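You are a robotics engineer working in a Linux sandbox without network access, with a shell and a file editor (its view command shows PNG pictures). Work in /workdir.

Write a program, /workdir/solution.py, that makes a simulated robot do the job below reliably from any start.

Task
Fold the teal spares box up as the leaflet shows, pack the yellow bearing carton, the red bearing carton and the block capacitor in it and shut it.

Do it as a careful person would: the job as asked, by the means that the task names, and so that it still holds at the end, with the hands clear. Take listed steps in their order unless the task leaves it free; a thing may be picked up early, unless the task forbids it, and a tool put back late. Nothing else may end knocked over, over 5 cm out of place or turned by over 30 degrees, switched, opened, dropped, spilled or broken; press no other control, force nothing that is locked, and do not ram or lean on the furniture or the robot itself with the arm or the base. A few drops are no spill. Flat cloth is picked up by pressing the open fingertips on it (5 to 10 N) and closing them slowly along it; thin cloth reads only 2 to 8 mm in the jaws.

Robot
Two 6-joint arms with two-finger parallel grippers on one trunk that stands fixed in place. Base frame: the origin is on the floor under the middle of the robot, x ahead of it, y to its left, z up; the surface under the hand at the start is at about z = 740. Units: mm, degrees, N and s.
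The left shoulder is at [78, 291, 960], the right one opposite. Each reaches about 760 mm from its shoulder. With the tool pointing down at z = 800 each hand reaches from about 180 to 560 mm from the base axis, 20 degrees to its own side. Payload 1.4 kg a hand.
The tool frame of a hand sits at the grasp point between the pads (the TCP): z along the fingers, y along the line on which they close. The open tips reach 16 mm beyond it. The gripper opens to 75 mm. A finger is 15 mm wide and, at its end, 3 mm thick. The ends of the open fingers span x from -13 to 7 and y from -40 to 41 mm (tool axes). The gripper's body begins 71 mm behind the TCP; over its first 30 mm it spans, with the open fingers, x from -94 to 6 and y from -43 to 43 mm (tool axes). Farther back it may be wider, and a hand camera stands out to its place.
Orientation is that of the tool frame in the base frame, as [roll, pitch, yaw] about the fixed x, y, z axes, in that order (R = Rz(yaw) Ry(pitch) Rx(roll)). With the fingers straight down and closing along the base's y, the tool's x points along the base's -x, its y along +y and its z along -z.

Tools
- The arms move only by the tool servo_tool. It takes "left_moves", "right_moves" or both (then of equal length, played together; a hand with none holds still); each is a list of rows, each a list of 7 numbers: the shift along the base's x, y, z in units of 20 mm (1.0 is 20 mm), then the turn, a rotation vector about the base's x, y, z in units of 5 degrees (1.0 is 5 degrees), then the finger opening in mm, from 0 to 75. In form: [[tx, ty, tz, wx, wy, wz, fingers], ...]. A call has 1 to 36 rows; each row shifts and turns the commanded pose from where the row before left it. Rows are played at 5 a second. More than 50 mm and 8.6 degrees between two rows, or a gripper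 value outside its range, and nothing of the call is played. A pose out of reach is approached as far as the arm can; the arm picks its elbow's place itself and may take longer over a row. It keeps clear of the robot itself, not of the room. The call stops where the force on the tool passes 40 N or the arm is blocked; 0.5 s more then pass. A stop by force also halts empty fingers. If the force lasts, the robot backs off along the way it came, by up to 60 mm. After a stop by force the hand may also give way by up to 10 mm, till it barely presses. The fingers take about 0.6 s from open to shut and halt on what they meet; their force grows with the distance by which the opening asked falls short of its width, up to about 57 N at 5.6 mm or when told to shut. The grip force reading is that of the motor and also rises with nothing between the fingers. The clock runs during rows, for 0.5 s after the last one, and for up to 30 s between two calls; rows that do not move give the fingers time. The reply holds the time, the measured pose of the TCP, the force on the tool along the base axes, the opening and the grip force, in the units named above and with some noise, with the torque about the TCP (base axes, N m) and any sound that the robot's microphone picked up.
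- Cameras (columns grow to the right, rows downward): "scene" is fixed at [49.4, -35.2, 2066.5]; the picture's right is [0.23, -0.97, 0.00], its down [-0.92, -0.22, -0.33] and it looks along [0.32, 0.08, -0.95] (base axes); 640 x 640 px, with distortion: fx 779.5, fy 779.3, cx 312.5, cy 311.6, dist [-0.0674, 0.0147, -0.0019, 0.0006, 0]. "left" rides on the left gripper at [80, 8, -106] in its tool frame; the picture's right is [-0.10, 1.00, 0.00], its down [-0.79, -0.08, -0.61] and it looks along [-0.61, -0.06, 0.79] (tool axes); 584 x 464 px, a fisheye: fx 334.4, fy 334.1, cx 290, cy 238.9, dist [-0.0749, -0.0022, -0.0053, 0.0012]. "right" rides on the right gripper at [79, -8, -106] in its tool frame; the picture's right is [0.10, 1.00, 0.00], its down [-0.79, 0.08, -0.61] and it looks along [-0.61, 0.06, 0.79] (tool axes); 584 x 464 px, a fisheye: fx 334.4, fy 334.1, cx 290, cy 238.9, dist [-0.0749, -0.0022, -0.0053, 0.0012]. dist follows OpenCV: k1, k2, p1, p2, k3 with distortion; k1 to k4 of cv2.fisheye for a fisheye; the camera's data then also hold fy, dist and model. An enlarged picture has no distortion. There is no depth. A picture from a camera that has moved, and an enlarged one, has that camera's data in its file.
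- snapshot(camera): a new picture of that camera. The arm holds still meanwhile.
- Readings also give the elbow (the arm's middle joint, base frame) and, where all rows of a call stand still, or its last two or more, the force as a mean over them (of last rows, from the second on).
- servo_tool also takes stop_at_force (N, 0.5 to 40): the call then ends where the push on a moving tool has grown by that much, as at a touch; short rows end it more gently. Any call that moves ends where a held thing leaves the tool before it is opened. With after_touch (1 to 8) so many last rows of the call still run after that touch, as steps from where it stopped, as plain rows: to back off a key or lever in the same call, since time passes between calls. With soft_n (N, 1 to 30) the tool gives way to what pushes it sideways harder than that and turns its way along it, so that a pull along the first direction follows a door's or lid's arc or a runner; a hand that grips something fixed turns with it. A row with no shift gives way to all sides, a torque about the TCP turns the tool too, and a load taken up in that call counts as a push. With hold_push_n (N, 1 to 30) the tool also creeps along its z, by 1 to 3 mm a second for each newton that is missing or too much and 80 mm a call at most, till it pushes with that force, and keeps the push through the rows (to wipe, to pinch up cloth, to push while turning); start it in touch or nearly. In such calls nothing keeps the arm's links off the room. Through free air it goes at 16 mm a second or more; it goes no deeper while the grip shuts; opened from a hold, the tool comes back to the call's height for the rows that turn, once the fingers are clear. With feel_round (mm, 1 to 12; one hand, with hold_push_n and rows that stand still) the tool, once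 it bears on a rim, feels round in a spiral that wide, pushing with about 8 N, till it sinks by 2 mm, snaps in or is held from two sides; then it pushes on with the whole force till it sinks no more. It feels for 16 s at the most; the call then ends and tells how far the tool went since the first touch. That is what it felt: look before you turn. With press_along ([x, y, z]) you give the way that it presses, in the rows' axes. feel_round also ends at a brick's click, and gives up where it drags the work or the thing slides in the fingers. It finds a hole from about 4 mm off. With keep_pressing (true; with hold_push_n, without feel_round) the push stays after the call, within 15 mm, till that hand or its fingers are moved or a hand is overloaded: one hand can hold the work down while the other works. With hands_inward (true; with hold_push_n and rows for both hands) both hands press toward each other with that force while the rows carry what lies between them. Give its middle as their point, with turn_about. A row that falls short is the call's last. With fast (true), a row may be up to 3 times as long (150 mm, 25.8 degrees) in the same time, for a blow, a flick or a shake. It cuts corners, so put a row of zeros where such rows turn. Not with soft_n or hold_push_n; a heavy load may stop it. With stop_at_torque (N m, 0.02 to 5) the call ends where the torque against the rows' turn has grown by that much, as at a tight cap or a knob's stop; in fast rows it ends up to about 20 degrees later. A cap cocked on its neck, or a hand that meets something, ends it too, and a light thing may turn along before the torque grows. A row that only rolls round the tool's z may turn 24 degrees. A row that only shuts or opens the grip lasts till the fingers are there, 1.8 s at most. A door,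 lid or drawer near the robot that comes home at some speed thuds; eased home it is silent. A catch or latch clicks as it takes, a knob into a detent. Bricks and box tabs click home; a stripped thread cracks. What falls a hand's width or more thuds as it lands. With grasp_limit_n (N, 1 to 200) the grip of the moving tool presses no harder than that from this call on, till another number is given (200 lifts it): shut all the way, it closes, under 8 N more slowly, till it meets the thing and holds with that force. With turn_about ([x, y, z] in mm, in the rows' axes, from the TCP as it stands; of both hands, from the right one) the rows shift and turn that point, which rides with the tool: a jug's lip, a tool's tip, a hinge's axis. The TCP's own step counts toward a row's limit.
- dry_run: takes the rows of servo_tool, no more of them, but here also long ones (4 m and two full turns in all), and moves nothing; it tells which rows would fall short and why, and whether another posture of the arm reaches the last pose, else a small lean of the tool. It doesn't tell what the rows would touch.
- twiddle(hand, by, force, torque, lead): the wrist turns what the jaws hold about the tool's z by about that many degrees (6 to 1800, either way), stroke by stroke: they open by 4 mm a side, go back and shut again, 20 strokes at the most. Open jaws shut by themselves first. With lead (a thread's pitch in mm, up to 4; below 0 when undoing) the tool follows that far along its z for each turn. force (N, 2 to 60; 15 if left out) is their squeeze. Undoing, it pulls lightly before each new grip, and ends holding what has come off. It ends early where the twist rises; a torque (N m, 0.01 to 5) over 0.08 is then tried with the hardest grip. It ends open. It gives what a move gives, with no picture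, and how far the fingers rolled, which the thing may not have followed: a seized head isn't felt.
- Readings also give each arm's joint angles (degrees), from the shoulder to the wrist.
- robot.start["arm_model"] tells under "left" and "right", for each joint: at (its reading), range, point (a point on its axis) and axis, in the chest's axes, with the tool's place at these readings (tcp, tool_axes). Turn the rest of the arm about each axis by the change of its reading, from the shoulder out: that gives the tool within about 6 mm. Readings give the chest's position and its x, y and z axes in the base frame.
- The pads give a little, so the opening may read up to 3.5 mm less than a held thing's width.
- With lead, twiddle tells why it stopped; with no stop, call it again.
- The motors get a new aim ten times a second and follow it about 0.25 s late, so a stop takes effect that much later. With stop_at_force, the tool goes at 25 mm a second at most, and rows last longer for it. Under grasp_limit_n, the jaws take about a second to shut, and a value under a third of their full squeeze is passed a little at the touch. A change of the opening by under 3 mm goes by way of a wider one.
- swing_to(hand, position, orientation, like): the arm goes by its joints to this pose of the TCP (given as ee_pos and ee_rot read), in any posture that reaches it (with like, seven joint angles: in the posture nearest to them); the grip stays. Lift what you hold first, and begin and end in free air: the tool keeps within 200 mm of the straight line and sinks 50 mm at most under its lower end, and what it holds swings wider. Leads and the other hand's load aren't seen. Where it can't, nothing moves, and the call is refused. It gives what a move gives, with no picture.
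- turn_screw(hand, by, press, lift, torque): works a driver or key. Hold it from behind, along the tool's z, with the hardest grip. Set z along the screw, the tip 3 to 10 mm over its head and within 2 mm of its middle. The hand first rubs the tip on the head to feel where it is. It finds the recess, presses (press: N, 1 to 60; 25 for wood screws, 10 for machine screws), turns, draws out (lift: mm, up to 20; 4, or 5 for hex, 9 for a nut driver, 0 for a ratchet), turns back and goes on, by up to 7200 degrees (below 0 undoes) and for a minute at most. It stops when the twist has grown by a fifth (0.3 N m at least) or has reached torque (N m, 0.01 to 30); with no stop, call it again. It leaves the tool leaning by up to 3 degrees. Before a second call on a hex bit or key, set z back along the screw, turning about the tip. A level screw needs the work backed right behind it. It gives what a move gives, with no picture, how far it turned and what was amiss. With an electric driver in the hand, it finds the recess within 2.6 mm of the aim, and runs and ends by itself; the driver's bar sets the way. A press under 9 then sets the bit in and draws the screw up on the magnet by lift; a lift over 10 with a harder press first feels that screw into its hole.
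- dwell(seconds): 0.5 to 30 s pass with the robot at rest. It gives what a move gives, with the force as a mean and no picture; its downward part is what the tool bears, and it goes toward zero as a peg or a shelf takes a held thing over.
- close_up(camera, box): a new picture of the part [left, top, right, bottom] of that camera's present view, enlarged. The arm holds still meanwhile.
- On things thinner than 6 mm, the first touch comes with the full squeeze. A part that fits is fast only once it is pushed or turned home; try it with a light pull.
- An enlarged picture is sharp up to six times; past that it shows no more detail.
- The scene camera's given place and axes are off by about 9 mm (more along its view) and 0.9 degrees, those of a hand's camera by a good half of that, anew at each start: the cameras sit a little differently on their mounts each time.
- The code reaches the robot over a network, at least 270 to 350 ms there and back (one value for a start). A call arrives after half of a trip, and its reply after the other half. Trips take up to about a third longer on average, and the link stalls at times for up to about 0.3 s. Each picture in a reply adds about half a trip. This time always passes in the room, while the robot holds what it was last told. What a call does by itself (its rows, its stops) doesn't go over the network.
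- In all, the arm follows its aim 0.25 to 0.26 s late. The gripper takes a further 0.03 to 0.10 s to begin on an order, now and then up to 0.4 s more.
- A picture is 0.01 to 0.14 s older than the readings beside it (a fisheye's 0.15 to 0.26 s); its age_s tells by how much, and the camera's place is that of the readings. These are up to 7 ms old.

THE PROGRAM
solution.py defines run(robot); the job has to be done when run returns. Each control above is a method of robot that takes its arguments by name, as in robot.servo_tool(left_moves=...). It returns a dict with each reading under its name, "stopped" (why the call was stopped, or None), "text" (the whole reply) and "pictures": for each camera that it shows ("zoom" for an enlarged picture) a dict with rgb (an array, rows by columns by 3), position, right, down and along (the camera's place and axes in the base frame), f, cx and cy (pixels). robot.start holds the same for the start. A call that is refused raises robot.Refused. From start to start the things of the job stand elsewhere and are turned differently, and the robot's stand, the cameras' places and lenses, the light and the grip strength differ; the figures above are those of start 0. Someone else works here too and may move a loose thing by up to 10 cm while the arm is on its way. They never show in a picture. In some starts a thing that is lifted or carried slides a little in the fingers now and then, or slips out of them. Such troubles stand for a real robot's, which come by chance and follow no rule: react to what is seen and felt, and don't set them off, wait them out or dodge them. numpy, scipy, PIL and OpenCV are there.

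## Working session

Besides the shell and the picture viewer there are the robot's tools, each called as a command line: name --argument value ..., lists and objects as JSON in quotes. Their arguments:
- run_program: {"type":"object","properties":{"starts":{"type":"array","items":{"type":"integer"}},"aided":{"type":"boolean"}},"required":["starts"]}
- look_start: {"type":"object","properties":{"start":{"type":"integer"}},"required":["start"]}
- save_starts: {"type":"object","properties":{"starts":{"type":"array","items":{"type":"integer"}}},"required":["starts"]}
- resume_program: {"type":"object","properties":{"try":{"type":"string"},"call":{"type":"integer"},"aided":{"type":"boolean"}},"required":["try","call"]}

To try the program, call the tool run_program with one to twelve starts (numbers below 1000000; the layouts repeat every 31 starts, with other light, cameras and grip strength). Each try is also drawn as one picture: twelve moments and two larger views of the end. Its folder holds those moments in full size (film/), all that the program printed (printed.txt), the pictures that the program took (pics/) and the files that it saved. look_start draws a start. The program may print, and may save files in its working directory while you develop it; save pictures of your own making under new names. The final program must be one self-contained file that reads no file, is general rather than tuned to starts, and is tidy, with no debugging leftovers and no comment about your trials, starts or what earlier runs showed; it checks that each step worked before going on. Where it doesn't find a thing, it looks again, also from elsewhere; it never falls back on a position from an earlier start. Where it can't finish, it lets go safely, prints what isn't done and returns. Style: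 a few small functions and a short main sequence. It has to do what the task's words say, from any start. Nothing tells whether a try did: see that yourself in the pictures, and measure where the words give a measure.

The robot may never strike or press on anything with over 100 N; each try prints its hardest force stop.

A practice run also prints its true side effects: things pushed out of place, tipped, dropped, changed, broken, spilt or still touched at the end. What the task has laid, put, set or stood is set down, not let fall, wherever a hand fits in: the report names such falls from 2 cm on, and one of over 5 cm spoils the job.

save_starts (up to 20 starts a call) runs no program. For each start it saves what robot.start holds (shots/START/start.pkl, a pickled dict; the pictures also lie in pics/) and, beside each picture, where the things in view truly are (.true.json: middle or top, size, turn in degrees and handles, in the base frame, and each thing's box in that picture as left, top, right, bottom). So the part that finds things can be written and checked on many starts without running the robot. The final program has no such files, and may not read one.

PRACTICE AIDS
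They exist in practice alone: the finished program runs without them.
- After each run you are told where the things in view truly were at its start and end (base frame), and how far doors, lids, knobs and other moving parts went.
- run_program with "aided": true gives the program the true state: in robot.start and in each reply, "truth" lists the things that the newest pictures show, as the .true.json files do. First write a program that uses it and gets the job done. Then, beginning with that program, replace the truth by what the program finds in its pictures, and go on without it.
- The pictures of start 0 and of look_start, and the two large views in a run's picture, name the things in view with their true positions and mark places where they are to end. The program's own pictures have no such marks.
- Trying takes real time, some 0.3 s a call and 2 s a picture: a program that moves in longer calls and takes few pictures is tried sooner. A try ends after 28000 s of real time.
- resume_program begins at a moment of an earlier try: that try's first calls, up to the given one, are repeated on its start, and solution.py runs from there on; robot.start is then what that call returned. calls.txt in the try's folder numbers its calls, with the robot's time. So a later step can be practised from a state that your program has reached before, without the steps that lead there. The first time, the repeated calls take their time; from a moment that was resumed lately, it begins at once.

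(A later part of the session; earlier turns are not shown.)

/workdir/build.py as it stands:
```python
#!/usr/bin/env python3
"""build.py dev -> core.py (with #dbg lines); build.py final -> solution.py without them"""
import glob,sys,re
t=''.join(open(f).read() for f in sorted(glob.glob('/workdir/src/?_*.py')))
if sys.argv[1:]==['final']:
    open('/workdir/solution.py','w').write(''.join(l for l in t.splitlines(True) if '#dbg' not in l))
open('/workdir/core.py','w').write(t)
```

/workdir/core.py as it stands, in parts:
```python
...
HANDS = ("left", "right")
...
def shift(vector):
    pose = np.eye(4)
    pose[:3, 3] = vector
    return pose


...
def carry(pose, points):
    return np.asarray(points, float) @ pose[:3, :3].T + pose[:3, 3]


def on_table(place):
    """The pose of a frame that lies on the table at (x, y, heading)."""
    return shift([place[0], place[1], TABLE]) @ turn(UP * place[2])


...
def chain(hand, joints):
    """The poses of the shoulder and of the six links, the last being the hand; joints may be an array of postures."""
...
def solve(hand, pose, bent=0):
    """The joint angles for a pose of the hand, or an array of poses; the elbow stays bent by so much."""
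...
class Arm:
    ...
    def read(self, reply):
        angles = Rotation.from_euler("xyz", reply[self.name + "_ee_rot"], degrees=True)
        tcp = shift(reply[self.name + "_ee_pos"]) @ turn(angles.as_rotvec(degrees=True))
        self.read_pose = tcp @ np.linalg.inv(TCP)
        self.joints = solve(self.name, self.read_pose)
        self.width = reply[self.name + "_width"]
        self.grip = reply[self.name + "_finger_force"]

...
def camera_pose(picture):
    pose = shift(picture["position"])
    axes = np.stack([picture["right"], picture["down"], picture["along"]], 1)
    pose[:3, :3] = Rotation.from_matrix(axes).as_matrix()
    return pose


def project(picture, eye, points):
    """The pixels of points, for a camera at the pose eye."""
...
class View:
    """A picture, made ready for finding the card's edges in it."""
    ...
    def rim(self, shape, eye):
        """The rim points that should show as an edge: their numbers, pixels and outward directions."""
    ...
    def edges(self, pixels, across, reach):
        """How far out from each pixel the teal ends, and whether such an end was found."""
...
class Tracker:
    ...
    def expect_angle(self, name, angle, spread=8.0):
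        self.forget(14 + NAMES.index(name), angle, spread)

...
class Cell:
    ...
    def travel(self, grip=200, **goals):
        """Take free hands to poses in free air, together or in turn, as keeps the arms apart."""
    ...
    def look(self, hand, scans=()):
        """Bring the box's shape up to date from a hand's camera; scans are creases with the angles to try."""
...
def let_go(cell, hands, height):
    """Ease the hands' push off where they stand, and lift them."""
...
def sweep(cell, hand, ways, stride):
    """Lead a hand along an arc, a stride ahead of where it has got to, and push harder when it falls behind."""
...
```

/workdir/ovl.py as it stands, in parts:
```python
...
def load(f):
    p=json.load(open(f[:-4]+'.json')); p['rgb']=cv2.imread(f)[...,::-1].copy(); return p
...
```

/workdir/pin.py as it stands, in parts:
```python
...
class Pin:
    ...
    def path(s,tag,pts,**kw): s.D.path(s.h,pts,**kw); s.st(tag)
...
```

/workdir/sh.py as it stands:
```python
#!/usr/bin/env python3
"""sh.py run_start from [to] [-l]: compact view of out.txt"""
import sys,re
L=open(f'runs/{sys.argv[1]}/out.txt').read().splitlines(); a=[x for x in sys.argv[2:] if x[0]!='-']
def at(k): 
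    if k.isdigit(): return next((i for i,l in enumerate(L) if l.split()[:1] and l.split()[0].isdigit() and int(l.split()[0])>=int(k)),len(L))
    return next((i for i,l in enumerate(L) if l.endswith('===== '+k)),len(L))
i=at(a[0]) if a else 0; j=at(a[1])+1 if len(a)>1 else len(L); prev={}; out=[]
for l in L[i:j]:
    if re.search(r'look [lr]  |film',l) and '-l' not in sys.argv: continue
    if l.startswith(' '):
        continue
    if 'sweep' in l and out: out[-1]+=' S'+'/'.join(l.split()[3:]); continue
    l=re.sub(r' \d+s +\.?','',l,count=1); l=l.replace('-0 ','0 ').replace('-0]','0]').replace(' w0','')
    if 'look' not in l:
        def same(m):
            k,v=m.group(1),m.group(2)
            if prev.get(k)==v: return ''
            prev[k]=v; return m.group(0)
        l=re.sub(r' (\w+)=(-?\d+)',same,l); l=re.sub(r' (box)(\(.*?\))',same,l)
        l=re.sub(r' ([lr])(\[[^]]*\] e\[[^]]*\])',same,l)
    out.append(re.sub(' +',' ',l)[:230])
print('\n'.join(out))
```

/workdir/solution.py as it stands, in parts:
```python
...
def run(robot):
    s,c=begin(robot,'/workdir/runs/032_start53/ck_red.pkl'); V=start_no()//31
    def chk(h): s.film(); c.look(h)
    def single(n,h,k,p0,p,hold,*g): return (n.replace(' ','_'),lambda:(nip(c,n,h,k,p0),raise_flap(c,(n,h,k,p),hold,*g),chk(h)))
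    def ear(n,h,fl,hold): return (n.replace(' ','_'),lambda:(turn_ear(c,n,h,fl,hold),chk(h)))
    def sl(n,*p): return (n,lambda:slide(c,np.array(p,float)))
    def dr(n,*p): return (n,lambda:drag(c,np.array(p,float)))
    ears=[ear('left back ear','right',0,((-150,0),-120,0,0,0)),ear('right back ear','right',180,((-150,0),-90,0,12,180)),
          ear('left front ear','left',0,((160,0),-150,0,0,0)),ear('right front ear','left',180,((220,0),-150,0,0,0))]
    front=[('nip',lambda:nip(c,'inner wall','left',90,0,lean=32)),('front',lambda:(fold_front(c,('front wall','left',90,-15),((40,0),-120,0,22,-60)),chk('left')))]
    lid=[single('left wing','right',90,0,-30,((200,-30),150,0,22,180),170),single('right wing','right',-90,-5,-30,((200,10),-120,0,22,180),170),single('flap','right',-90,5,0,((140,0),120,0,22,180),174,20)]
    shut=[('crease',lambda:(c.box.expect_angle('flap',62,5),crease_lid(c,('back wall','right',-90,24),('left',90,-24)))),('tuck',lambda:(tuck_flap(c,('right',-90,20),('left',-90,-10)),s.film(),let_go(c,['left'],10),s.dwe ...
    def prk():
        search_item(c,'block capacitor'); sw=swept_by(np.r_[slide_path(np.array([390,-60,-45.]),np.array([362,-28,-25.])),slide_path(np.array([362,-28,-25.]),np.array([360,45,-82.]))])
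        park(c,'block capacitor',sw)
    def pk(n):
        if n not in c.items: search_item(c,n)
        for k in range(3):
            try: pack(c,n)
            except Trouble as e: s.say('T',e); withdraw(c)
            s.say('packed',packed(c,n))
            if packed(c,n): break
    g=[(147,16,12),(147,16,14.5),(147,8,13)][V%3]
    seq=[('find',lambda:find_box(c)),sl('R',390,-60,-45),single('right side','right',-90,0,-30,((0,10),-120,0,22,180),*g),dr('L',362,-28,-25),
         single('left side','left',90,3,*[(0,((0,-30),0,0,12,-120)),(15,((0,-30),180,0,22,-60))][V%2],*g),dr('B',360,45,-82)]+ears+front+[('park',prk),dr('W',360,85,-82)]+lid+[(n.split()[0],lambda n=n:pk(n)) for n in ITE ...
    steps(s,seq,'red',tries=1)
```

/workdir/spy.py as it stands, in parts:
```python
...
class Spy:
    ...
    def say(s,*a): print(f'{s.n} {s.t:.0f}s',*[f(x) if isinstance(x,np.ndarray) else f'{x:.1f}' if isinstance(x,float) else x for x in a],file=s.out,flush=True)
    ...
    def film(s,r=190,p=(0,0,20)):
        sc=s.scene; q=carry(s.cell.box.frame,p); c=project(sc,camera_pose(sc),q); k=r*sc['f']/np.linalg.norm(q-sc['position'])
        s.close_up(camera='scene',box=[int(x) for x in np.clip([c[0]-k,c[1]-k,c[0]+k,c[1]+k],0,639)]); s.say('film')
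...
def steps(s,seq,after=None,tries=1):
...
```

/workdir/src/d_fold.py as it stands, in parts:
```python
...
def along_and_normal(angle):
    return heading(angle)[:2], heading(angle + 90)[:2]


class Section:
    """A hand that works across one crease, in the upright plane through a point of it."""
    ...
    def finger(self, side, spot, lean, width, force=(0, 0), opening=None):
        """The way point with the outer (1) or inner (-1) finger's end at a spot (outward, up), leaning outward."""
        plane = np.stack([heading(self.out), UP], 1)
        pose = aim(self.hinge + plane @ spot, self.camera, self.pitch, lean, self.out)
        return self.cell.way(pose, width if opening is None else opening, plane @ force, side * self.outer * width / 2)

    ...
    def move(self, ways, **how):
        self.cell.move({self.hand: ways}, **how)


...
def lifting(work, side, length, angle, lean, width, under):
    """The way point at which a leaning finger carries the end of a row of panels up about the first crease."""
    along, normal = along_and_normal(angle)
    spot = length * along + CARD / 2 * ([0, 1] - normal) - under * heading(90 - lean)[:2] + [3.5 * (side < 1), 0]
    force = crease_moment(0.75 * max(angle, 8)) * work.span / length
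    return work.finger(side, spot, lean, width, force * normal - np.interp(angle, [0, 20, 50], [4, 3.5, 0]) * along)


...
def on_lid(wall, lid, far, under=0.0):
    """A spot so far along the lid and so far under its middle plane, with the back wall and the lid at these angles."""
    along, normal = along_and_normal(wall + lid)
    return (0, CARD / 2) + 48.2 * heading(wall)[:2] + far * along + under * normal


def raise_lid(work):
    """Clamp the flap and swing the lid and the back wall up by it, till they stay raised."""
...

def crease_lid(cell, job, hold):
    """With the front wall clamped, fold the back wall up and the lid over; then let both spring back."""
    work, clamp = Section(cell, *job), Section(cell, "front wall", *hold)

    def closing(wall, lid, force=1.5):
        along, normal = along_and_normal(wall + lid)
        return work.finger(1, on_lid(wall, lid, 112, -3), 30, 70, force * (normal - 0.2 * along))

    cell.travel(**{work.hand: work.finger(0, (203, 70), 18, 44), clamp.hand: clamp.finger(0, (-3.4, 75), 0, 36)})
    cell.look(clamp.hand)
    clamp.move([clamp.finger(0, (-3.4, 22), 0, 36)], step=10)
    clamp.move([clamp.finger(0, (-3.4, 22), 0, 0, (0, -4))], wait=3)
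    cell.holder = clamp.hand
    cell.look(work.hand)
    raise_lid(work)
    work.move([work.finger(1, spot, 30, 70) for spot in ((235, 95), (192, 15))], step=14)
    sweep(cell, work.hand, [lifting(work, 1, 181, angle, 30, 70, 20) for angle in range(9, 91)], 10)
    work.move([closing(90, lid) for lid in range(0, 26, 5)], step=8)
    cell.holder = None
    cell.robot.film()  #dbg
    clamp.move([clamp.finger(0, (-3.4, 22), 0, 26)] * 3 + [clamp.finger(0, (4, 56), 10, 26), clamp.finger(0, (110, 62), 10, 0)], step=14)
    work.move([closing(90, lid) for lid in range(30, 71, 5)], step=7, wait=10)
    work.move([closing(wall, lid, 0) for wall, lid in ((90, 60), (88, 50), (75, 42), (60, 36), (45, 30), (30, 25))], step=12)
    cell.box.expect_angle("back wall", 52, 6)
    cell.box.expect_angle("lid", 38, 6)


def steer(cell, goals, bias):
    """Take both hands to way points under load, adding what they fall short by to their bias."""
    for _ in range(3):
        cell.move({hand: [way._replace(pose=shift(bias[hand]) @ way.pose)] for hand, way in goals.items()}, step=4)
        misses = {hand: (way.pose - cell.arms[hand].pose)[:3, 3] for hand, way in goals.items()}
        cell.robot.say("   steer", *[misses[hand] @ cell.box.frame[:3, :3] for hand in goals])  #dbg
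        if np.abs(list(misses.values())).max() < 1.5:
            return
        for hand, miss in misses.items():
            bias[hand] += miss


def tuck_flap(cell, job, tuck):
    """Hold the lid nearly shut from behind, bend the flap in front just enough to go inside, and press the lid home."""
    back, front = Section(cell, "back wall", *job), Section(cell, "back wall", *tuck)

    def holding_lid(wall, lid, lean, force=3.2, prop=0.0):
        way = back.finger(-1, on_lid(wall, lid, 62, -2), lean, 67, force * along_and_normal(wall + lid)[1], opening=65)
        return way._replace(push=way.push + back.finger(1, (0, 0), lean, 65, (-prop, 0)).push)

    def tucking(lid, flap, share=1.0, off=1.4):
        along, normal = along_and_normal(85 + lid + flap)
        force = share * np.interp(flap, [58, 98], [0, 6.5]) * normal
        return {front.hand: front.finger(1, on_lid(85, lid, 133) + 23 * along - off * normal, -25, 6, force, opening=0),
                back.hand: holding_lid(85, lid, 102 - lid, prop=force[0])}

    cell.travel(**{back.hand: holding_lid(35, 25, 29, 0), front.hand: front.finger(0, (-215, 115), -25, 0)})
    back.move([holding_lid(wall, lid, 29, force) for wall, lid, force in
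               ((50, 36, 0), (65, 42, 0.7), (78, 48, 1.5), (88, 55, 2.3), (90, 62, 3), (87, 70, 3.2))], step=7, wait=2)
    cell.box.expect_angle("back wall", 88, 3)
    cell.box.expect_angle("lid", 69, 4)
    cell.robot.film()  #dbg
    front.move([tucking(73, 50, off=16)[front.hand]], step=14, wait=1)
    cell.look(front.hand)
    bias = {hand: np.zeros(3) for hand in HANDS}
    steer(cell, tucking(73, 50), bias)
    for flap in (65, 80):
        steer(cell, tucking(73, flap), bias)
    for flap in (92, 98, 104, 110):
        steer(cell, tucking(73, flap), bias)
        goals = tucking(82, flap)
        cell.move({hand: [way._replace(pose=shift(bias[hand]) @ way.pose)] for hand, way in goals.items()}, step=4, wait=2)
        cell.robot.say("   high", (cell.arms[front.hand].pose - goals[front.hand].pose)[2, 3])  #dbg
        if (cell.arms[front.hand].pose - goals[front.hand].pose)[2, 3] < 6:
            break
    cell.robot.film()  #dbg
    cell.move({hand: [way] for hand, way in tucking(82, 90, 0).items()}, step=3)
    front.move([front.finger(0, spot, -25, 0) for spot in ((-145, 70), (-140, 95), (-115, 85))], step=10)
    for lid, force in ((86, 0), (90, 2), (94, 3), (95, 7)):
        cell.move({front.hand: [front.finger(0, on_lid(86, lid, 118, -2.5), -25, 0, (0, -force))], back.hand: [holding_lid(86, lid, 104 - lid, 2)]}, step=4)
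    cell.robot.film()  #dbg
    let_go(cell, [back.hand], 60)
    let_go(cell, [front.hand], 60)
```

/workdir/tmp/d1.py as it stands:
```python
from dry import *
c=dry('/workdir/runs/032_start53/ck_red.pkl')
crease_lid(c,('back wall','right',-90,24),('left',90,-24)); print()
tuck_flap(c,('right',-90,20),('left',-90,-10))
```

View /workdir/runs/037_start53/film.png

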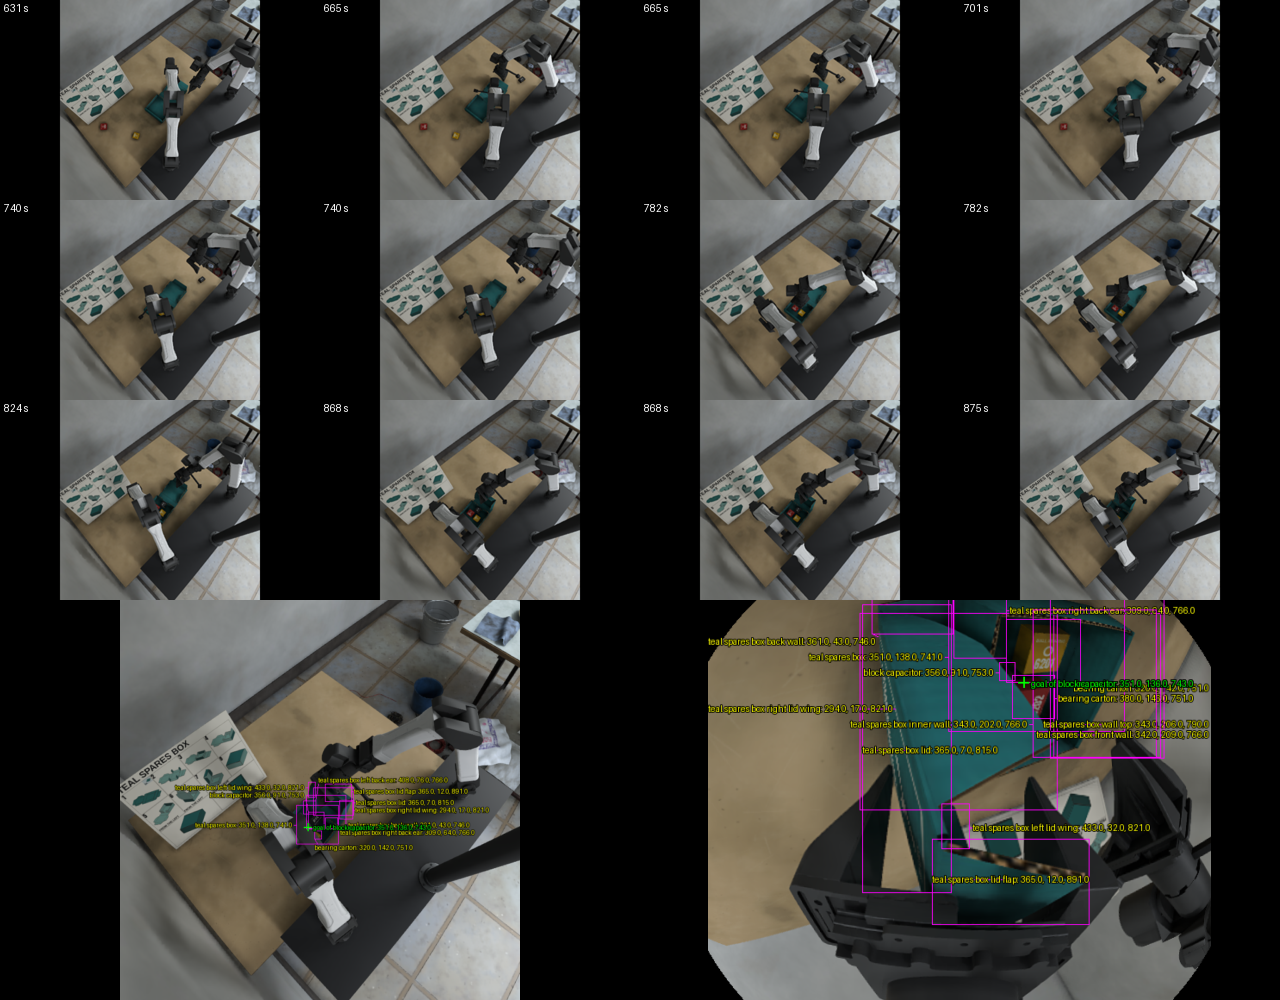

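```bash
cd /workdir && ./sh.py 037_start53 400 -l | cut -c1-260
```

```text
(no output)
```

```bash
cd /workdir && ./sh.py 037_start53 block -l | cut -c1-260
```

```text
348===== block
349 r[276 0 71] e[1 0 -1] w44 l[-68 -2 77] e[1 -2 0] w36 box(355,86,0,-84,t0) wt=80 iw=99 fw=90 lf=65 lfe=90 ls=89 rs=89 rlw=97 llw=95 lbe=88 
350look l lost 80 40 [360.2 83.6 -83.1] off [2.1 0.8 -1.2 3.0 -0.7 1.1] fw=86 wt=90 iw=90 flap=62 ls=87 lfe=90 lbe=87 lw=94 rs=88 rfe=90 rbe=85 rw=97
350look l 126 4 [351.9 96.3 -83.0] off [2.2 0.7 -1.2 2.9 -0.6 1.1] fw=88 wt=90 iw=90 flap=62 ls=88 lfe=90 lbe=89 lw=94 rs=91 rfe=90 rbe=87 rw=97
351 l[-62 3 51] e[6 3 26] w36 box(354,87,7,-84,t5) fw=89 rbe=88 
352 l[-67 -1 53] e[1 -1 28] F[0 0 -4] box(353,83,0,-84,t0) wt=83 iw=96 fw=90 
353look r 237 9 [352.8 92.3 -82.3] off [2.5 -0.8 0.2 -1.7 2.7 5.4] fw=87 wt=90 iw=90 flap=64 ls=87 lfe=89 lbe=90 lw=94 rs=90 rfe=90 rbe=88 rw=96
354 r[257 -2 16] e[0 -2 -2] w44 l[-70 -1 54] e[2 -1 29] F[0 0 -4] 
355 r[256 -1 16] e[-1 -1 -2] w2 F[0 0 -4] box(353,82,0,-84,t0) lf=72 
356 r[210 -1 134] e[4 -1 3] w2 F[0 0 2] l[-72 -2 54] e[0 -2 29] F[0 0 -4] box(353,82,5,-83,t4) lid=13 
357 r[248 -1 66] e[1 -1 0] w2 l[-69 -2 53] e[3 -3 29] F[0 0 -4] box(353,82,0,-83,t0) lf=71 lid=4 
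358 r[250 -1 110] e[1 -1 0] w44 F[0 0 -4] box(352,82,0,-83,t0) lf=65 
359 r[235 -1 34] e[1 -1 -1] w70 F[0 0 -4] box(352,81,0,-83,t0) 
360 r[215 -3 56] e[12 -3 -5] w70 F[-4 0 0] l[-69 -3 54] e[4 -3 29] F[2 0 -4] box(352,82,0,-83,t0) wt=84 lid=3 bw=11  S10/7/1.0
361 r[200 -1 80] e[6 -1 -2] w70 F[-4 0 0] F[2 0 -4] lid=8 bw=18  S17/16/1.1
362 r[178 1 109] e[-2 1 2] w70 F[-3 0 0] l[-69 -3 53] e[3 -3 29] F[1 0 -4] lid=12 bw=27  S26/27/1.1
363 r[155 -1 136] e[-3 -1 2] w70 F[-2 0 1] l[-69 -3 54] e[3 -3 29] F[1 0 -4] box(352,82,1,-83,t0) bw=38  S37/38/1.0
364 r[130 -1 157] e[-1 -1 2] w70 F[-1 0 1] l[-70 -3 54] e[3 -4 29] F[1 0 -4] box(352,82,1,-83,t1)  S48/49/0.9
365 r[99 -2 173] e[-1 -2 2] w70 F[-1 0 1] F[1 0 -4] box(352,82,1,-83,t0)  S59/60/0.9
366 r[66 -2 181] e[-1 -2 0] w70 F[-1 0 0] l[-69 -3 54] e[3 -4 29] F[1 0 -4] lid=11  S70/70/0.8
367 r[35 -3 184] e[0 -3 -1] w70 F[-1 0 0] F[1 0 -4] box(352,82,0,-83,t0) lid=10 bw=86  S80/80/0.8
368 r[-3 -2 169] e[1 -2 -3] w70 F[-1 0 -1] l[-70 -3 54] e[3 -4 29] F[1 0 -4] lid=25 bw=90 
369film
370 l[-182 -3 64] e[0 -3 0] box(352,79,0,-83,t0) lid=26 wt=88 fw=89 iw=92 rfe=90 
371 r[-63 -2 110] e[0 -2 -1] w70 F[0 0 -2] box(352,85,0,-83,t0) lid=71 
372 r[149 -1 136] e[0 -1 0] w70 lf=66 lid=31 wt=87 bw=36 rbe=90 
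372===== crease
373 r[172 -1 67] e[-1 -1 0] w65 l[-144 0 117] e[-1 0 1] lid=24 lf=76 llw=94 bw=24 lbe=90 
374 r[46 3 76] e[-1 3 15] w64 F[-1 0 -3] box(351,137,0,-84,t0) lid=81 lf=67 
375film
376 l[-78 -1 102] e[0 -1 0] 
377look l lost 36 109 [352.8 92.3 -82.3] off [2.0 0.4 -1.0 2.8 -0.5 0.7] fw=87 wt=90 iw=90 bw=88 lid=69 flap=64 ls=87 lfe=89 lbe=90 lw=94 rs=90 rfe=90 rbe=88 rw=96
377look l lost again 55 87 [352.8 92.3 -82.3] off [2.0 0.4 -1.0 2.8 -0.5 0.7] fw=87 wt=90 iw=90 bw=88 lid=69 flap=64 ls=87 lfe=89 lbe=90 lw=94 rs=90 rfe=90 rbe=88 rw=96
377TROUBLE the box does not show as expected
378film
379 l[-77 -2 103] e[1 -1 0] w16 r[43 3 87] e[-3 0 2] w75 box(351,138,0,-84,t0) lid=70 bw=10 
379===== tuck
```

```bash
cd /workdir && cat ovl.py; ./sh.py 037_start53 0 block -l | cut -c1-220; cat runs/037_start53/calls.txt | tail -32 | cut -c1-150 | head -8
```

```text
#!/usr/bin/env python3
"""ovl.py RUN look_n[:picfile] ... -> tmp/a.png overlays (n = call number in out.txt); plain pics by name"""
import sys,pickle,json,glob,re; sys.path.insert(0,'/workdir')
from core import *
def load(f):
    p=json.load(open(f[:-4]+'.json')); p['rgb']=cv2.imread(f)[...,::-1].copy(); return p
if __name__=='__main__':
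  run='/workdir/runs/'+sys.argv[1]; L=pickle.load(open(run+'/log.pkl','rb'))[0]; out=[]
  for a in sys.argv[2:]:
    n,_,name=a.rpartition(':'); pic=load(f'{run}/pics/{name}.png'); im=np.ascontiguousarray((255*(pic['rgb'][...,::-1]/255)**.7).astype('u1'))
    if n:
        l=[l for l in L if l['n']==int(n)][0]; v=View(pic); h=l['hand']; k=6*HANDS.index(h); st=l['state']
        eye=chain(h,solve(h,camera_pose(pic)@np.linalg.inv(l['lens']))+st[k:k+6])[6]@l['mount']@l['lens']
        nums,px,ac,pl=v.rim(st[12:],eye); found=v.edges(px,ac,2.5)[1]; wrong=(sample(v.teal,px-4*ac)<-.1)|(sample(v.teal,px+3*ac)>.25); wrong&=pl
        for p,f,w in zip(px,found,wrong): cv2.circle(im,tuple(np.rint(p).astype(int)),2,(0,255,0) if f else (0,0,255) if w else (255,0,255),-1)
    im=cv2.resize(im,(584,464)); cv2.putText(im,a,(4,16),0,.5,(0,255,255)); out.append(im)
  c=min(len(out),3); out+=[0*out[0]]*(-len(out)%c)
  cv2.imwrite('/workdir/tmp/a.png',np.vstack([np.hstack(out[k:k+c]) for k in range(0,len(out),c)]))
329move block capacitor right 10 68.1 [364.7 46.9 747.3]
330 r[404 -110 69] e[-1 -1 3] w74 l[-207 -4 147] e[1 1 2] w75 box(355,86,0,-84,t0) wt=80 fw=90 iw=99 lfe=90 rfe=90 lf=65 rlw=97 ls=89 rs=89 llw=95 
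331spot block capacitor right 80.0 [303.8 -330.2 75.0] [287 -333 750 82 0]
332 r[404 -107 31] e[0 -1 0] w74 lbe=88 
333 r[403 -109 5] e[-1 -3 0] w74 
334 r[403 -110 4] e[-1 -4 -1] 
334T the block capacitor was not gripped
335 l[-206 -2 149] e[1 2 3] w75 r[404 -110 85] e[1 0 0] w16 
335packed False
335move block capacitor right 10 72.0 [364.7 46.9 747.3]
336 r[406 -108 65] e[2 -2 -2] w75 l[-208 -7 146] e[1 -2 1] w75 rbe=88 
337spot block capacitor right 86.9 [254.2 -312.8 81.0] [239 -315 750 82 0]
338 r[380 -156 65] e[-1 -3 -1] w75 w75 
339spot block capacitor right 90.5 [251.4 -310.5 84.0] [239 -315 750 82 0]
340 r[377 -157 30] e[-1 -2 -1] w75 
341 r[377 -156 4] e[-1 0 0] w75 
342 r[377 -157 3] e[-1 -2 -2] w33 
343 r[36 -2 84] e[-1 -2 -1] w33 
344 r[37 -2 21] e[0 -2 -2] w33 
345 r[36 0 11] e[-1 0 4] w33 F[0 0 -3] 
346 r[38 -2 68] e[1 -2 -1] w46 
347 r[37 -1 69] e[0 -1 0] w75 l[-208 -7 146] e[0 -2 1] w75 
348spot block capacitor right 79.6 [363.0 53.8 24.0] [360 36 753 96 0]
348packed True
348===== block
348 790.4 s snapshot
349 796.1 s servo_tool
350 796.4 s snapshot
351 800.4 s servo_tool
352 802.1 s servo_tool
353 802.4 s snapshot
354 805.9 s servo_tool
355 808.7 s servo_tool
```

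```bash
cd /workdir && ./ovl.py 037_start53 350:406_left 353:409_right 426_zoom; python3 - <<'E'
import pickle,sys
sys.path.insert(0,'/workdir')
from spy import *
L=pickle.load(open('runs/037_start53/log.pkl','rb'))[0]
for l in L:
    print(l['n'],l['hand'],l['state'][:15])
    t=l['truth']['teal spares box']; print(t)
E
./sh.py 032_start53 W red -l | grep -E "look|=====|box\(" | cut -c1-200 | tail -30
```

```text
350 left [  2.1   0.8  -1.2   3.   -0.7   1.1   1.9  -0.7   0.   -1.8   2.6   5.3 360.2  83.6 -83.1]
{'name': 'teal spares box', 'centre': [355.0, 86.0, 741.0], 'size': [153.0, 143.0, 3.0], 'yaw': -174.0, 'tilt': 0, 'foot_top_z': [740.0, 743.0]}
353 right [  2.2   0.7  -1.2   2.9  -0.6   1.1   1.9  -0.7   0.   -1.8   2.6   5.3 351.9  96.3 -83. ]
{'name': 'teal spares box', 'centre': [353.0, 83.0, 741.0], 'size': [153.0, 143.0, 3.0], 'yaw': -174.0, 'tilt': 0, 'foot_top_z': [740.0, 743.0]}
377 left [  2.    0.4  -1.    2.8  -0.5   0.7   2.5  -0.8   0.2  -1.7   2.7   5.4 352.8  92.3 -82.3]
{'name': 'teal spares box', 'centre': [351.0, 137.0, 741.0], 'size': [153.0, 143.0, 3.0], 'yaw': -174.0, 'tilt': 0, 'foot_top_z': [740.0, 743.0]}
```

View /workdir/tmp/a.png

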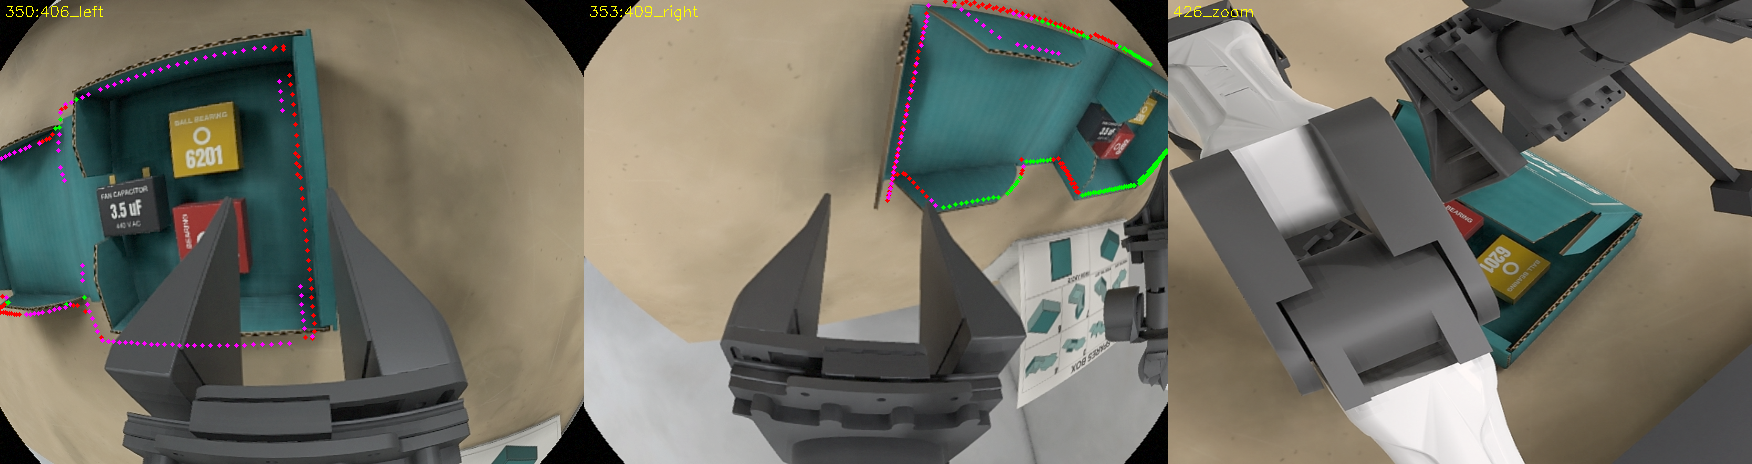

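```bash
cd /workdir && cat > tmp/o3.py <<'E'
import sys,pickle; sys.path.insert(0,'/workdir')
from spy import *
from ovl import load
L=pickle.load(open('runs/037_start53/log.pkl','rb'))[0]
l=dict(L[0]); st=L[1]['state']; pic=load('runs/037_start53/pics/406_left.png'); im=np.ascontiguousarray((255*(pic['rgb'][...,::-1]/255)**.7).astype('u1'))
v=View(pic); h='left'
hp=chain(h,solve(h,camera_pose(pic)@np.linalg.inv(l['lens']))+st[:6])[6]; eye=hp@l['mount']@l['lens']
nums,px,ac,pl=v.rim(st[12:],eye); found=v.edges(px,ac,2.5)[1]
im=cv2.resize(im,None,fx=2,fy=2)
for p,f in zip(px,found): cv2.circle(im,tuple(np.rint(2*p).astype(int)),2,(0,255,0) if f else (255,0,255),-1)
for s in (1,-1):
    p=project(pic,eye,carry(hp,[5.3,s*19.4,-.3])); cv2.circle(im,tuple(np.rint(2*p).astype(int)),3,(0,0,255),-1)
print(l['mount'], np.linalg.inv(on_table(st[12:]))@hp)
cv2.imwrite('tmp/a.png',im)
E
python3 tmp/o3.py; grep -n "look" runs/032_start53/out.txt | tail -12 | cut -c1-150; grep -h "^329\|^328" runs/032_start53/out.txt | cut -c1-200
```

```text
[[  1.   -0.   -0.  -11. ]
 [  0.    1.    0.    2.6]
 [  0.   -0.    1.   12.2]
 [  0.    0.    0.    1. ]] [[ -0.   -1.    0.  -53.4]
 [ -0.9   0.   -0.4   6.3]
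 [  0.4  -0.   -0.9  78.1]
 [  0.    0.    0.    1. ]]
2:282 636s look r  170 7 [358.6 84.8 -82.7] off [2.1 -0.7 0.1 -2.0 2.6 5.3] fw=86 wt=90 iw=90 flap=-2 ls=88 lfe=90 lbe=89 lw=93 rs=88 rfe=90 rbe=87 rw
11:290 656s look l  98 32 [360.6 83.8 -82.8] off [2.2 0.8 -1.2 3.0 -0.7 1.1] fw=86 wt=90 iw=90 flap=9 ls=88 lfe=90 lbe=87 lw=94 rs=88 rfe=90 rbe=85 rw
14:293 661s look r  149 2 [360.2 83.6 -83.1] off [1.9 -0.7 0.0 -1.8 2.6 5.3] fw=86 wt=90 iw=90 flap=10 ls=87 lfe=90 lbe=87 lw=94 rs=88 rfe=90 rbe=85 r
328 745s   . l[-15 28 69] e[2 -2 -1] w75 r[368 -75 148] e[1 -0 3] w74 box(354,90,0,-84,t0) ls=89 wt=80 lfe=90 iw=99 fw=90 lbe=88 rfe=90 rs=89 rbe=88 lf=65   
329 745s    spot red bearing carton left 76.5 [388.9 99.6 102.0] [384 94 751 5 0]
329 745s packed True
329 745s ===== red
329 745s move block capacitor right 10 68.1 [364.7 46.9 747.3]
```

View /workdir/tmp/a.png

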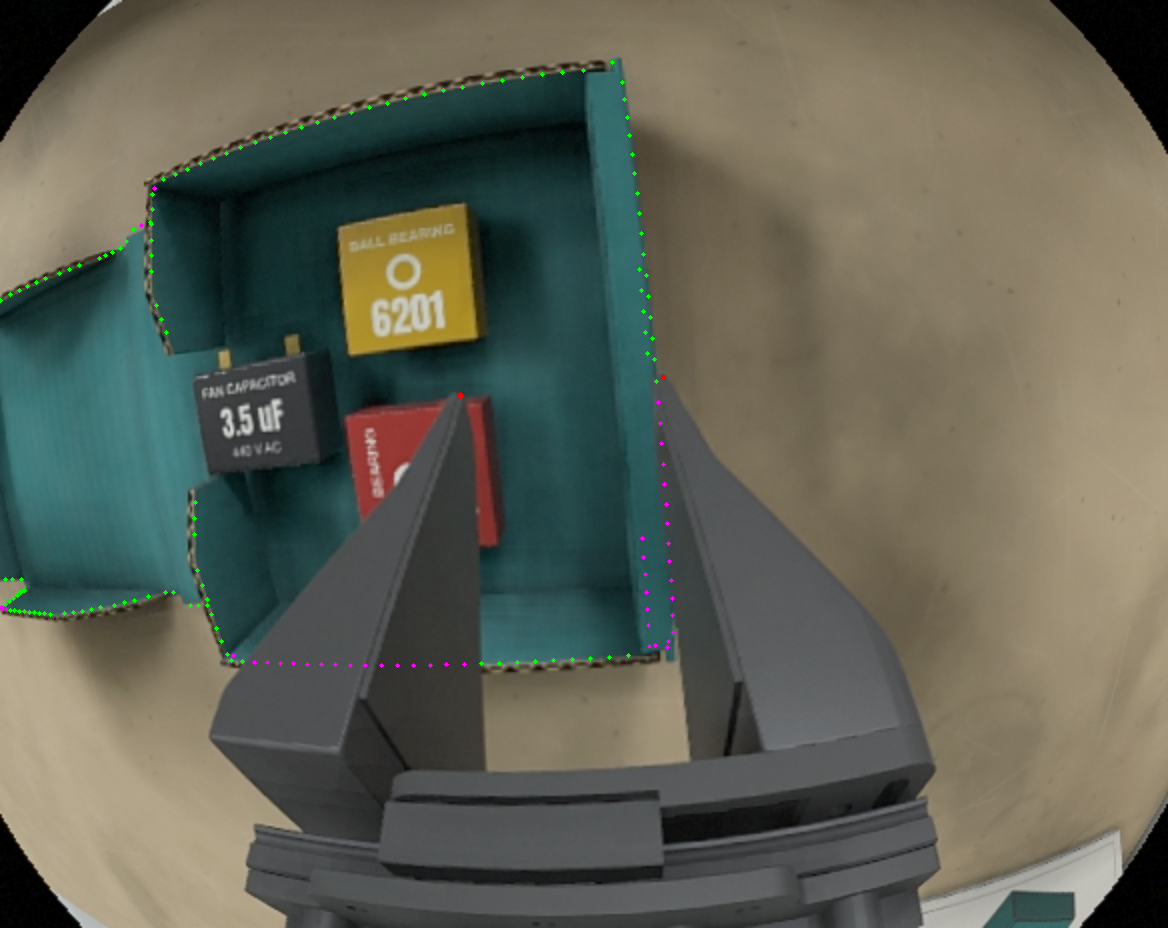

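```bash
cd /workdir && python3 - <<'E'
t=open('src/d_fold.py').read()
a=t.index('def crease_lid'); b=t.index('def steer')
t=t[:a]+'''def lower_lid(cell, job, hold):
    """With the front wall clamped, fold the back wall up and the lid over, till the wings are inside."""
    work, clamp = Section(cell, *job), Section(cell, "front wall", *hold)

    def closing(lid, far=112, width=70):
        along, normal = along_and_normal(90 + lid)
        return work.finger(1, on_lid(90, lid, far, -3), 30, width, 180 / far * (normal - 0.2 * along))

    cell.travel(**{work.hand: work.finger(0, (203, 70), 18, 44), clamp.hand: clamp.finger(0, (-3.4, 75), 0, 40)})
    cell.look(clamp.hand)
    clamp.move([clamp.finger(0, (-3.4, height), 0, 40) for height in (66, 24)], step=10)
    clamp.move([clamp.finger(0, (-3.4, 24), 0, 0, (0, -4))], wait=3)
    cell.holder = clamp.hand
    cell.look(work.hand)
    raise_lid(work)
    work.move([work.finger(1, spot, 30, 70) for spot in ((235, 95), (192, 15))], step=14)
    sweep(cell, work.hand, [lifting(work, 1, 181, angle, 30, 70, 20) for angle in range(9, 91)], 10)
    work.move([closing(lid) for lid in range(0, 26, 5)], step=8)
    cell.holder = None
    clamp.move([clamp.finger(0, (-3.4, 24), 0, 26)] * 3 + [clamp.finger(0, (4, 56), 10, 26), clamp.finger(0, (110, 62), 10, 0)], step=14)
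    work.move([closing(lid) for lid in range(30, 71, 5)], step=7, wait=10)
    cell.robot.film()  #dbg
    work.move([closing(70, 112 - 3.8 * step, 70 - 5 * step) for step in range(15)], wait=1)
    cell.box.expect_angle("back wall", 87, 3)
    cell.box.expect_angle("lid", 73, 4)


'''+t[b:]
a=t.index('def tuck_flap')
t=t[:a]+'''def tuck_flap(cell, job, tuck):
    """Hold the lid nearly shut from behind, bend the flap in front just enough to go inside, and press the lid home."""
    back, front = Section(cell, "back wall", *job), Section(cell, "back wall", *tuck)

    def holding_lid(lid, lean, width=62, force=3.2, prop=0.0):
        way = back.finger(-1, on_lid(86, lid, 58, -2), lean, width + 2, force * along_and_normal(86 + lid)[1], opening=width)
        return way._replace(push=way.push + back.finger(1, (0, 0), lean, width, (-prop, 0)).push)

    def tucking(lid, flap, share=1.0, off=1.4):
        along, normal = along_and_normal(86 + lid + flap)
        force = share * np.interp(flap, [58, 98], [0, 6.5]) * normal
        return {front.hand: front.finger(1, on_lid(86, lid, 133) + 23 * along - off * normal, -25, 6, force, opening=0),
                back.hand: holding_lid(lid, 104 - lid, prop=force[0])}

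    back.move([holding_lid(73, 10, width) for width in range(0, 73, 6)] + [holding_lid(73, 10, 72)])
    cell.robot.say("opened")  #dbg
    back.move([holding_lid(73, 31, 72), holding_lid(73, 31, 72), holding_lid(72, 32, 67), holding_lid(72, 32)], wait=1)
    cell.robot.film()  #dbg
    front.move([tucking(72, 50, off=16)[front.hand]], step=14, wait=1)
    cell.look(front.hand)
    bias = {hand: np.zeros(3) for hand in HANDS}
    for flap in (50, 65, 80):
        steer(cell, tucking(72, flap), bias)
    for flap in (92, 98, 104, 110):
        steer(cell, tucking(72, flap), bias)
        goals = tucking(81, flap)
        cell.move({hand: [way._replace(pose=shift(bias[hand]) @ way.pose)] for hand, way in goals.items()}, step=4, wait=2)
        cell.robot.say("   high", (cell.arms[front.hand].pose - goals[front.hand].pose)[2, 3])  #dbg
        if (cell.arms[front.hand].pose - goals[front.hand].pose)[2, 3] < 6:
            break
    cell.robot.film()  #dbg
    cell.move({hand: [way] for hand, way in tucking(81, 90, 0).items()}, step=3)
    front.move([front.finger(0, spot, -25, 0) for spot in ((-145, 70), (-140, 95), (-115, 85))], step=10)
    for lid, force in ((86, 0), (90, 2), (94, 3), (95, 7)):
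        cell.move({front.hand: [front.finger(0, on_lid(86, lid, 118, -2.5), -25, 0, (0, -force))], back.hand: [holding_lid(lid, 106 - lid, force=2)]}, step=4)
    cell.robot.film()  #dbg
    let_go(cell, [back.hand], 60)
    let_go(cell, [front.hand], 60)
'''
open('src/d_fold.py','w').write(t)
t=open('solution.py').read()
t=t.replace("'/workdir/runs/032_start53/ck_red.pkl'","'/workdir/runs/037_start53/ck_block.pkl'").replace("crease_lid(c,('back wall','right',-90,24)","lower_lid(c,('back wall','right',-90,20)").replace("steps(s,seq,'red',tries=1)","steps(s,seq,'block',tries=0)")
open('solution.py','w').write(t)
E
./build.py; cat tmp/dry.py; cat tmp/d1.py
```

```text
"""offline: run steps with a fake robot that follows exactly; print comfort and clearance per play"""
import sys,pickle; sys.path.insert(0,'/workdir')
from spy import *
class Fake:
    def __getattr__(s,k): return lambda *a,**kw: None
def dry(ck):
    n,c,sc=pickle.load(open(ck,'rb')); b=c.box; b.shape=b.state[12:]; c.robot=Fake()
    for i,a in enumerate(c.arms.values()): a.offsets=b.state[6*i:6*i+6]
    def play(routes,grip=200):
        cl=[];cf={h:[] for h in HANDS}; jm={h:[] for h in HANDS}
        for ways in side_by_side(routes):
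            for h,w in ways.items():
                a=c.arms[h]; a.rows(w); a.joints=a.wanted+a.flex; a.width=w.width; cf[h].append(comfort(h,[w.pose])[0])
            cl.append(clearance(*[solve(h,c.arms[h].command@np.linalg.inv(TCP))+c.arms[h].offsets for h in HANDS]))
        B=np.linalg.inv(c.box.frame)
        print(' '.join(f"{h[0]}{f((B@c.arms[h].way.pose)[:3,3],0)} cf{min(cf[h]):.0f}" for h in routes),f'clear {min(cl):.0f} rows {len(cl)}')
    c.play=play; c.look=lambda *a,**k:None; c.settle=lambda a:None
    return c
from dry import *
c=dry('/workdir/runs/032_start53/ck_red.pkl')
crease_lid(c,('back wall','right',-90,24),('left',90,-24)); print()
tuck_flap(c,('right',-90,20),('left',-90,-10))
```

```bash
cd /workdir/tmp && sed -i "s/crease_lid(c,('back wall','right',-90,24)/lower_lid(c,('back wall','right',-90,20)/; s#032_start53/ck_red#037_start53/ck_block#" d1.py && python3 d1.py
```

```text
r[274 0 72] cf58 l[-68 0 78] cf18 clear 88 rows 12
l[-68 0 27] cf24 clear 264 rows 6
l[-68 0 27] cf36 clear 266 rows 4
r[257 0 18] cf81 l[-68 0 27] cf36 clear 245 rows 7
r[257 0 18] cf81 l[-68 0 27] cf36 clear 245 rows 4
r[207 0 131] cf71 l[-68 0 27] cf36 clear 127 rows 28
r[247 0 65] cf71 l[-68 0 27] cf36 clear 126 rows 8
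r[249 0 110] cf84 l[-68 0 27] cf36 clear 209 rows 6
r[233 0 35] cf80 l[-68 0 27] cf36 clear 230 rows 11
r[203 0 61] cf80 l[-68 0 27] cf36 clear 199 rows 6
r[190 0 90] cf83 l[-68 0 27] cf36 clear 189 rows 4
r[173 0 117] cf81 l[-68 0 27] cf36 clear 179 rows 4
r[151 0 139] cf78 l[-68 0 27] cf36 clear 167 rows 4
r[126 0 158] cf76 l[-68 0 27] cf36 clear 154 rows 4
r[97 0 172] cf84 l[-68 0 27] cf36 clear 136 rows 4
r[67 0 181] cf97 l[-68 0 27] cf36 clear 110 rows 4
r[36 0 185] cf105 l[-68 0 27] cf36 clear 81 rows 4
r[-3 0 172] cf94 l[-68 0 27] cf36 clear 39 rows 12
l[-182 0 65] cf36 clear 40 rows 14
r[-63 0 110] cf52 clear 99 rows 28
r[17 0 75] cf52 clear 100 rows 30

r[58 0 68] cf59 clear 121 rows 16
r[49 0 58] cf64 clear 171 rows 7
l[-79 0 102] cf40 clear 109 rows 9
l[-72 0 90] cf72 r[49 0 58] cf66 clear 101 rows 4
l[-69 -0 84] cf78 r[49 0 58] cf66 clear 96 rows 2
l[-65 0 80] cf80 r[49 0 58] cf66 clear 84 rows 2
l[-60 0 78] cf82 r[49 0 58] cf66 clear 62 rows 2
l[-63 0 57] cf84 r[48 0 54] cf64 clear 60 rows 8
l[-64 0 57] cf90 r[48 0 54] cf64 clear 71 rows 2
l[-44 0 86] cf74 clear 64 rows 8
l[-42 0 69] cf82 r[48 0 51] cf64 clear 55 rows 5
l[-43 0 61] cf88 r[48 0 49] cf63 clear 53 rows 3
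l[-43 0 53] cf91 r[48 0 47] cf62 clear 49 rows 3
l[-43 0 51] cf94 r[48 0 46] cf62 clear 53 rows 1
r[48 0 106] cf62 clear 55 rows 5
l[-43 0 111] cf71 clear 44 rows 6
```

resume_program --try "037_start53" --call 348 --aided true

```text
start 53: the program ran to its end; ended at 937 s after 61 calls; force stops 0; side effects: none; picture: runs/038_start53/film.png
truly, at the start (base frame, mm): teal spares box middle [483.0, 2.0, 741.0], turned -157.0 degrees; bearing carton middle [335.0, 324.0, 748.0], turned 118.0 degrees; teal spares box inside top [484.0, 0.0, 743.0], turned -157.0 degrees; bearing carton middle [542.0, 443.0, 748.0], turned -41.0 degrees; block capacitor middle [280.0, -210.0, 750.0], turned 137.0 degrees; teal spares box right side middle [391.0, -38.0, 741.0], turned to -0.0 degrees (shut 90.0, open 0.0); teal spares box right back ear middle [428.0, -125.0, 741.0], turned to 0.0 degrees (shut 90.0, open 0.0); teal spares box right front ear middle [353.0, 52.0, 741.0], turned to -0.0 degrees (shut 90.0, open 0.0); teal spares box inner wall middle [425.0, 140.0, 741.0], turned to 0.0 degrees (shut 90.0, open 0.0); teal spares box right lid wing middle [474.0, -208.0, 741.0], turned to 0.0 degrees (shut 90.0, open 0.0); teal spares box wall top middle [435.0, 115.0, 741.0], turned to -0.0 degrees (shut 90.0, open 0.0); teal spares box back wall middle [521.0, -86.0, 741.0], turned to -0.0 degrees (shut 90.0, open 0.0); teal spares box front wall middle [446.0, 90.0, 741.0], turned to -0.0 degrees (shut 90.0, open 0.0); teal spares box lid middle [556.0, -170.0, 741.0], turned to 0.0 degrees (shut 90.0, open 0.0); teal spares box left front ear middle [538.0, 131.0, 741.0], turned to -0.0 degrees (shut 90.0, open 0.0); teal spares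 box left side middle [576.0, 41.0, 741.0], turned to -0.0 degrees (shut 90.0, open 0.0)
truly, at the end (base frame, mm): teal spares box middle [355.0, 92.0, 741.0], turned -176.0 degrees; teal spares box lid middle [355.0, 85.0, 786.0], turned to 95.3 degrees (shut 90.0, open 0.0); teal spares box wall top middle [350.0, 160.0, 790.0], turned to 80.0 degrees (shut 90.0, open 0.0); teal spares box back wall middle [360.0, 19.0, 766.0], turned to 87.6 degrees (shut 90.0, open 0.0); teal spares box right back ear middle [310.0, 20.0, 766.0], turned to 89.5 degrees (shut 90.0, open 0.0); teal spares box inner wall middle [350.0, 156.0, 767.0], turned to 99.0 degrees (shut 90.0, open 0.0); teal spares box front wall middle [350.0, 163.0, 766.0], turned to 89.5 degrees (shut 90.0, open 0.0); teal spares box lid flap middle [351.0, 152.0, 763.0], turned to 84.4 degrees (shut 90.0, open 0.0); teal spares box right lid wing middle [285.0, 82.0, 768.0], turned to 95.8 degrees (shut 90.0, open 0.0); teal spares box left lid wing middle [426.0, 92.0, 768.0], turned to 93.9 degrees (shut 90.0, open 0.0); teal spares box right side middle [278.0, 86.0, 766.0], turned to 89.7 degrees (shut 90.0, open 0.0); teal spares box left side middle [431.0, 97.0, 766.0], turned to 89.7 degrees (shut 90.0, open 0.0); box leaflet middle [723.0, 302.0, 873.0], turned -92.0 degrees
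truly, parts that move: teal spares box right side turns from 90 (shut) to 0 (open) degrees: -0 at the start, -0 to 89.7 on the way, 89.7 at the end; teal spares box right back ear turns from 90 (shut) to 0 (open) degrees: 0 at the start, 0 to 90 on the way, 89.5 at the end; teal spares box right front ear turns from 90 (shut) to 0 (open) degrees: -0 at the start, -0 to 89.6 on the way, 89.6 at the end; teal spares box inner wall turns from 90 (shut) to 0 (open) degrees: 0 at the start, 0 to 100.3 on the way, 99 at the end; teal spares box right lid wing turns from 90 (shut) to 0 (open) degrees: 0 at the start, 0 to 96.7 on the way, 95.8 at the end; teal spares box wall top turns from 90 (shut) to 0 (open) degrees: -0 at the start, -0 to 80.6 on the way, 80 at the end; teal spares box back wall turns from 90 (shut) to 0 (open) degrees: -0 at the start, -0 to 90.5 on the way, 87.6 at the end; teal spares box front wall turns from 90 (shut) to 0 (open) degrees: -0 at the start, -0 to 90.4 on the way, 89.5 at the end
```

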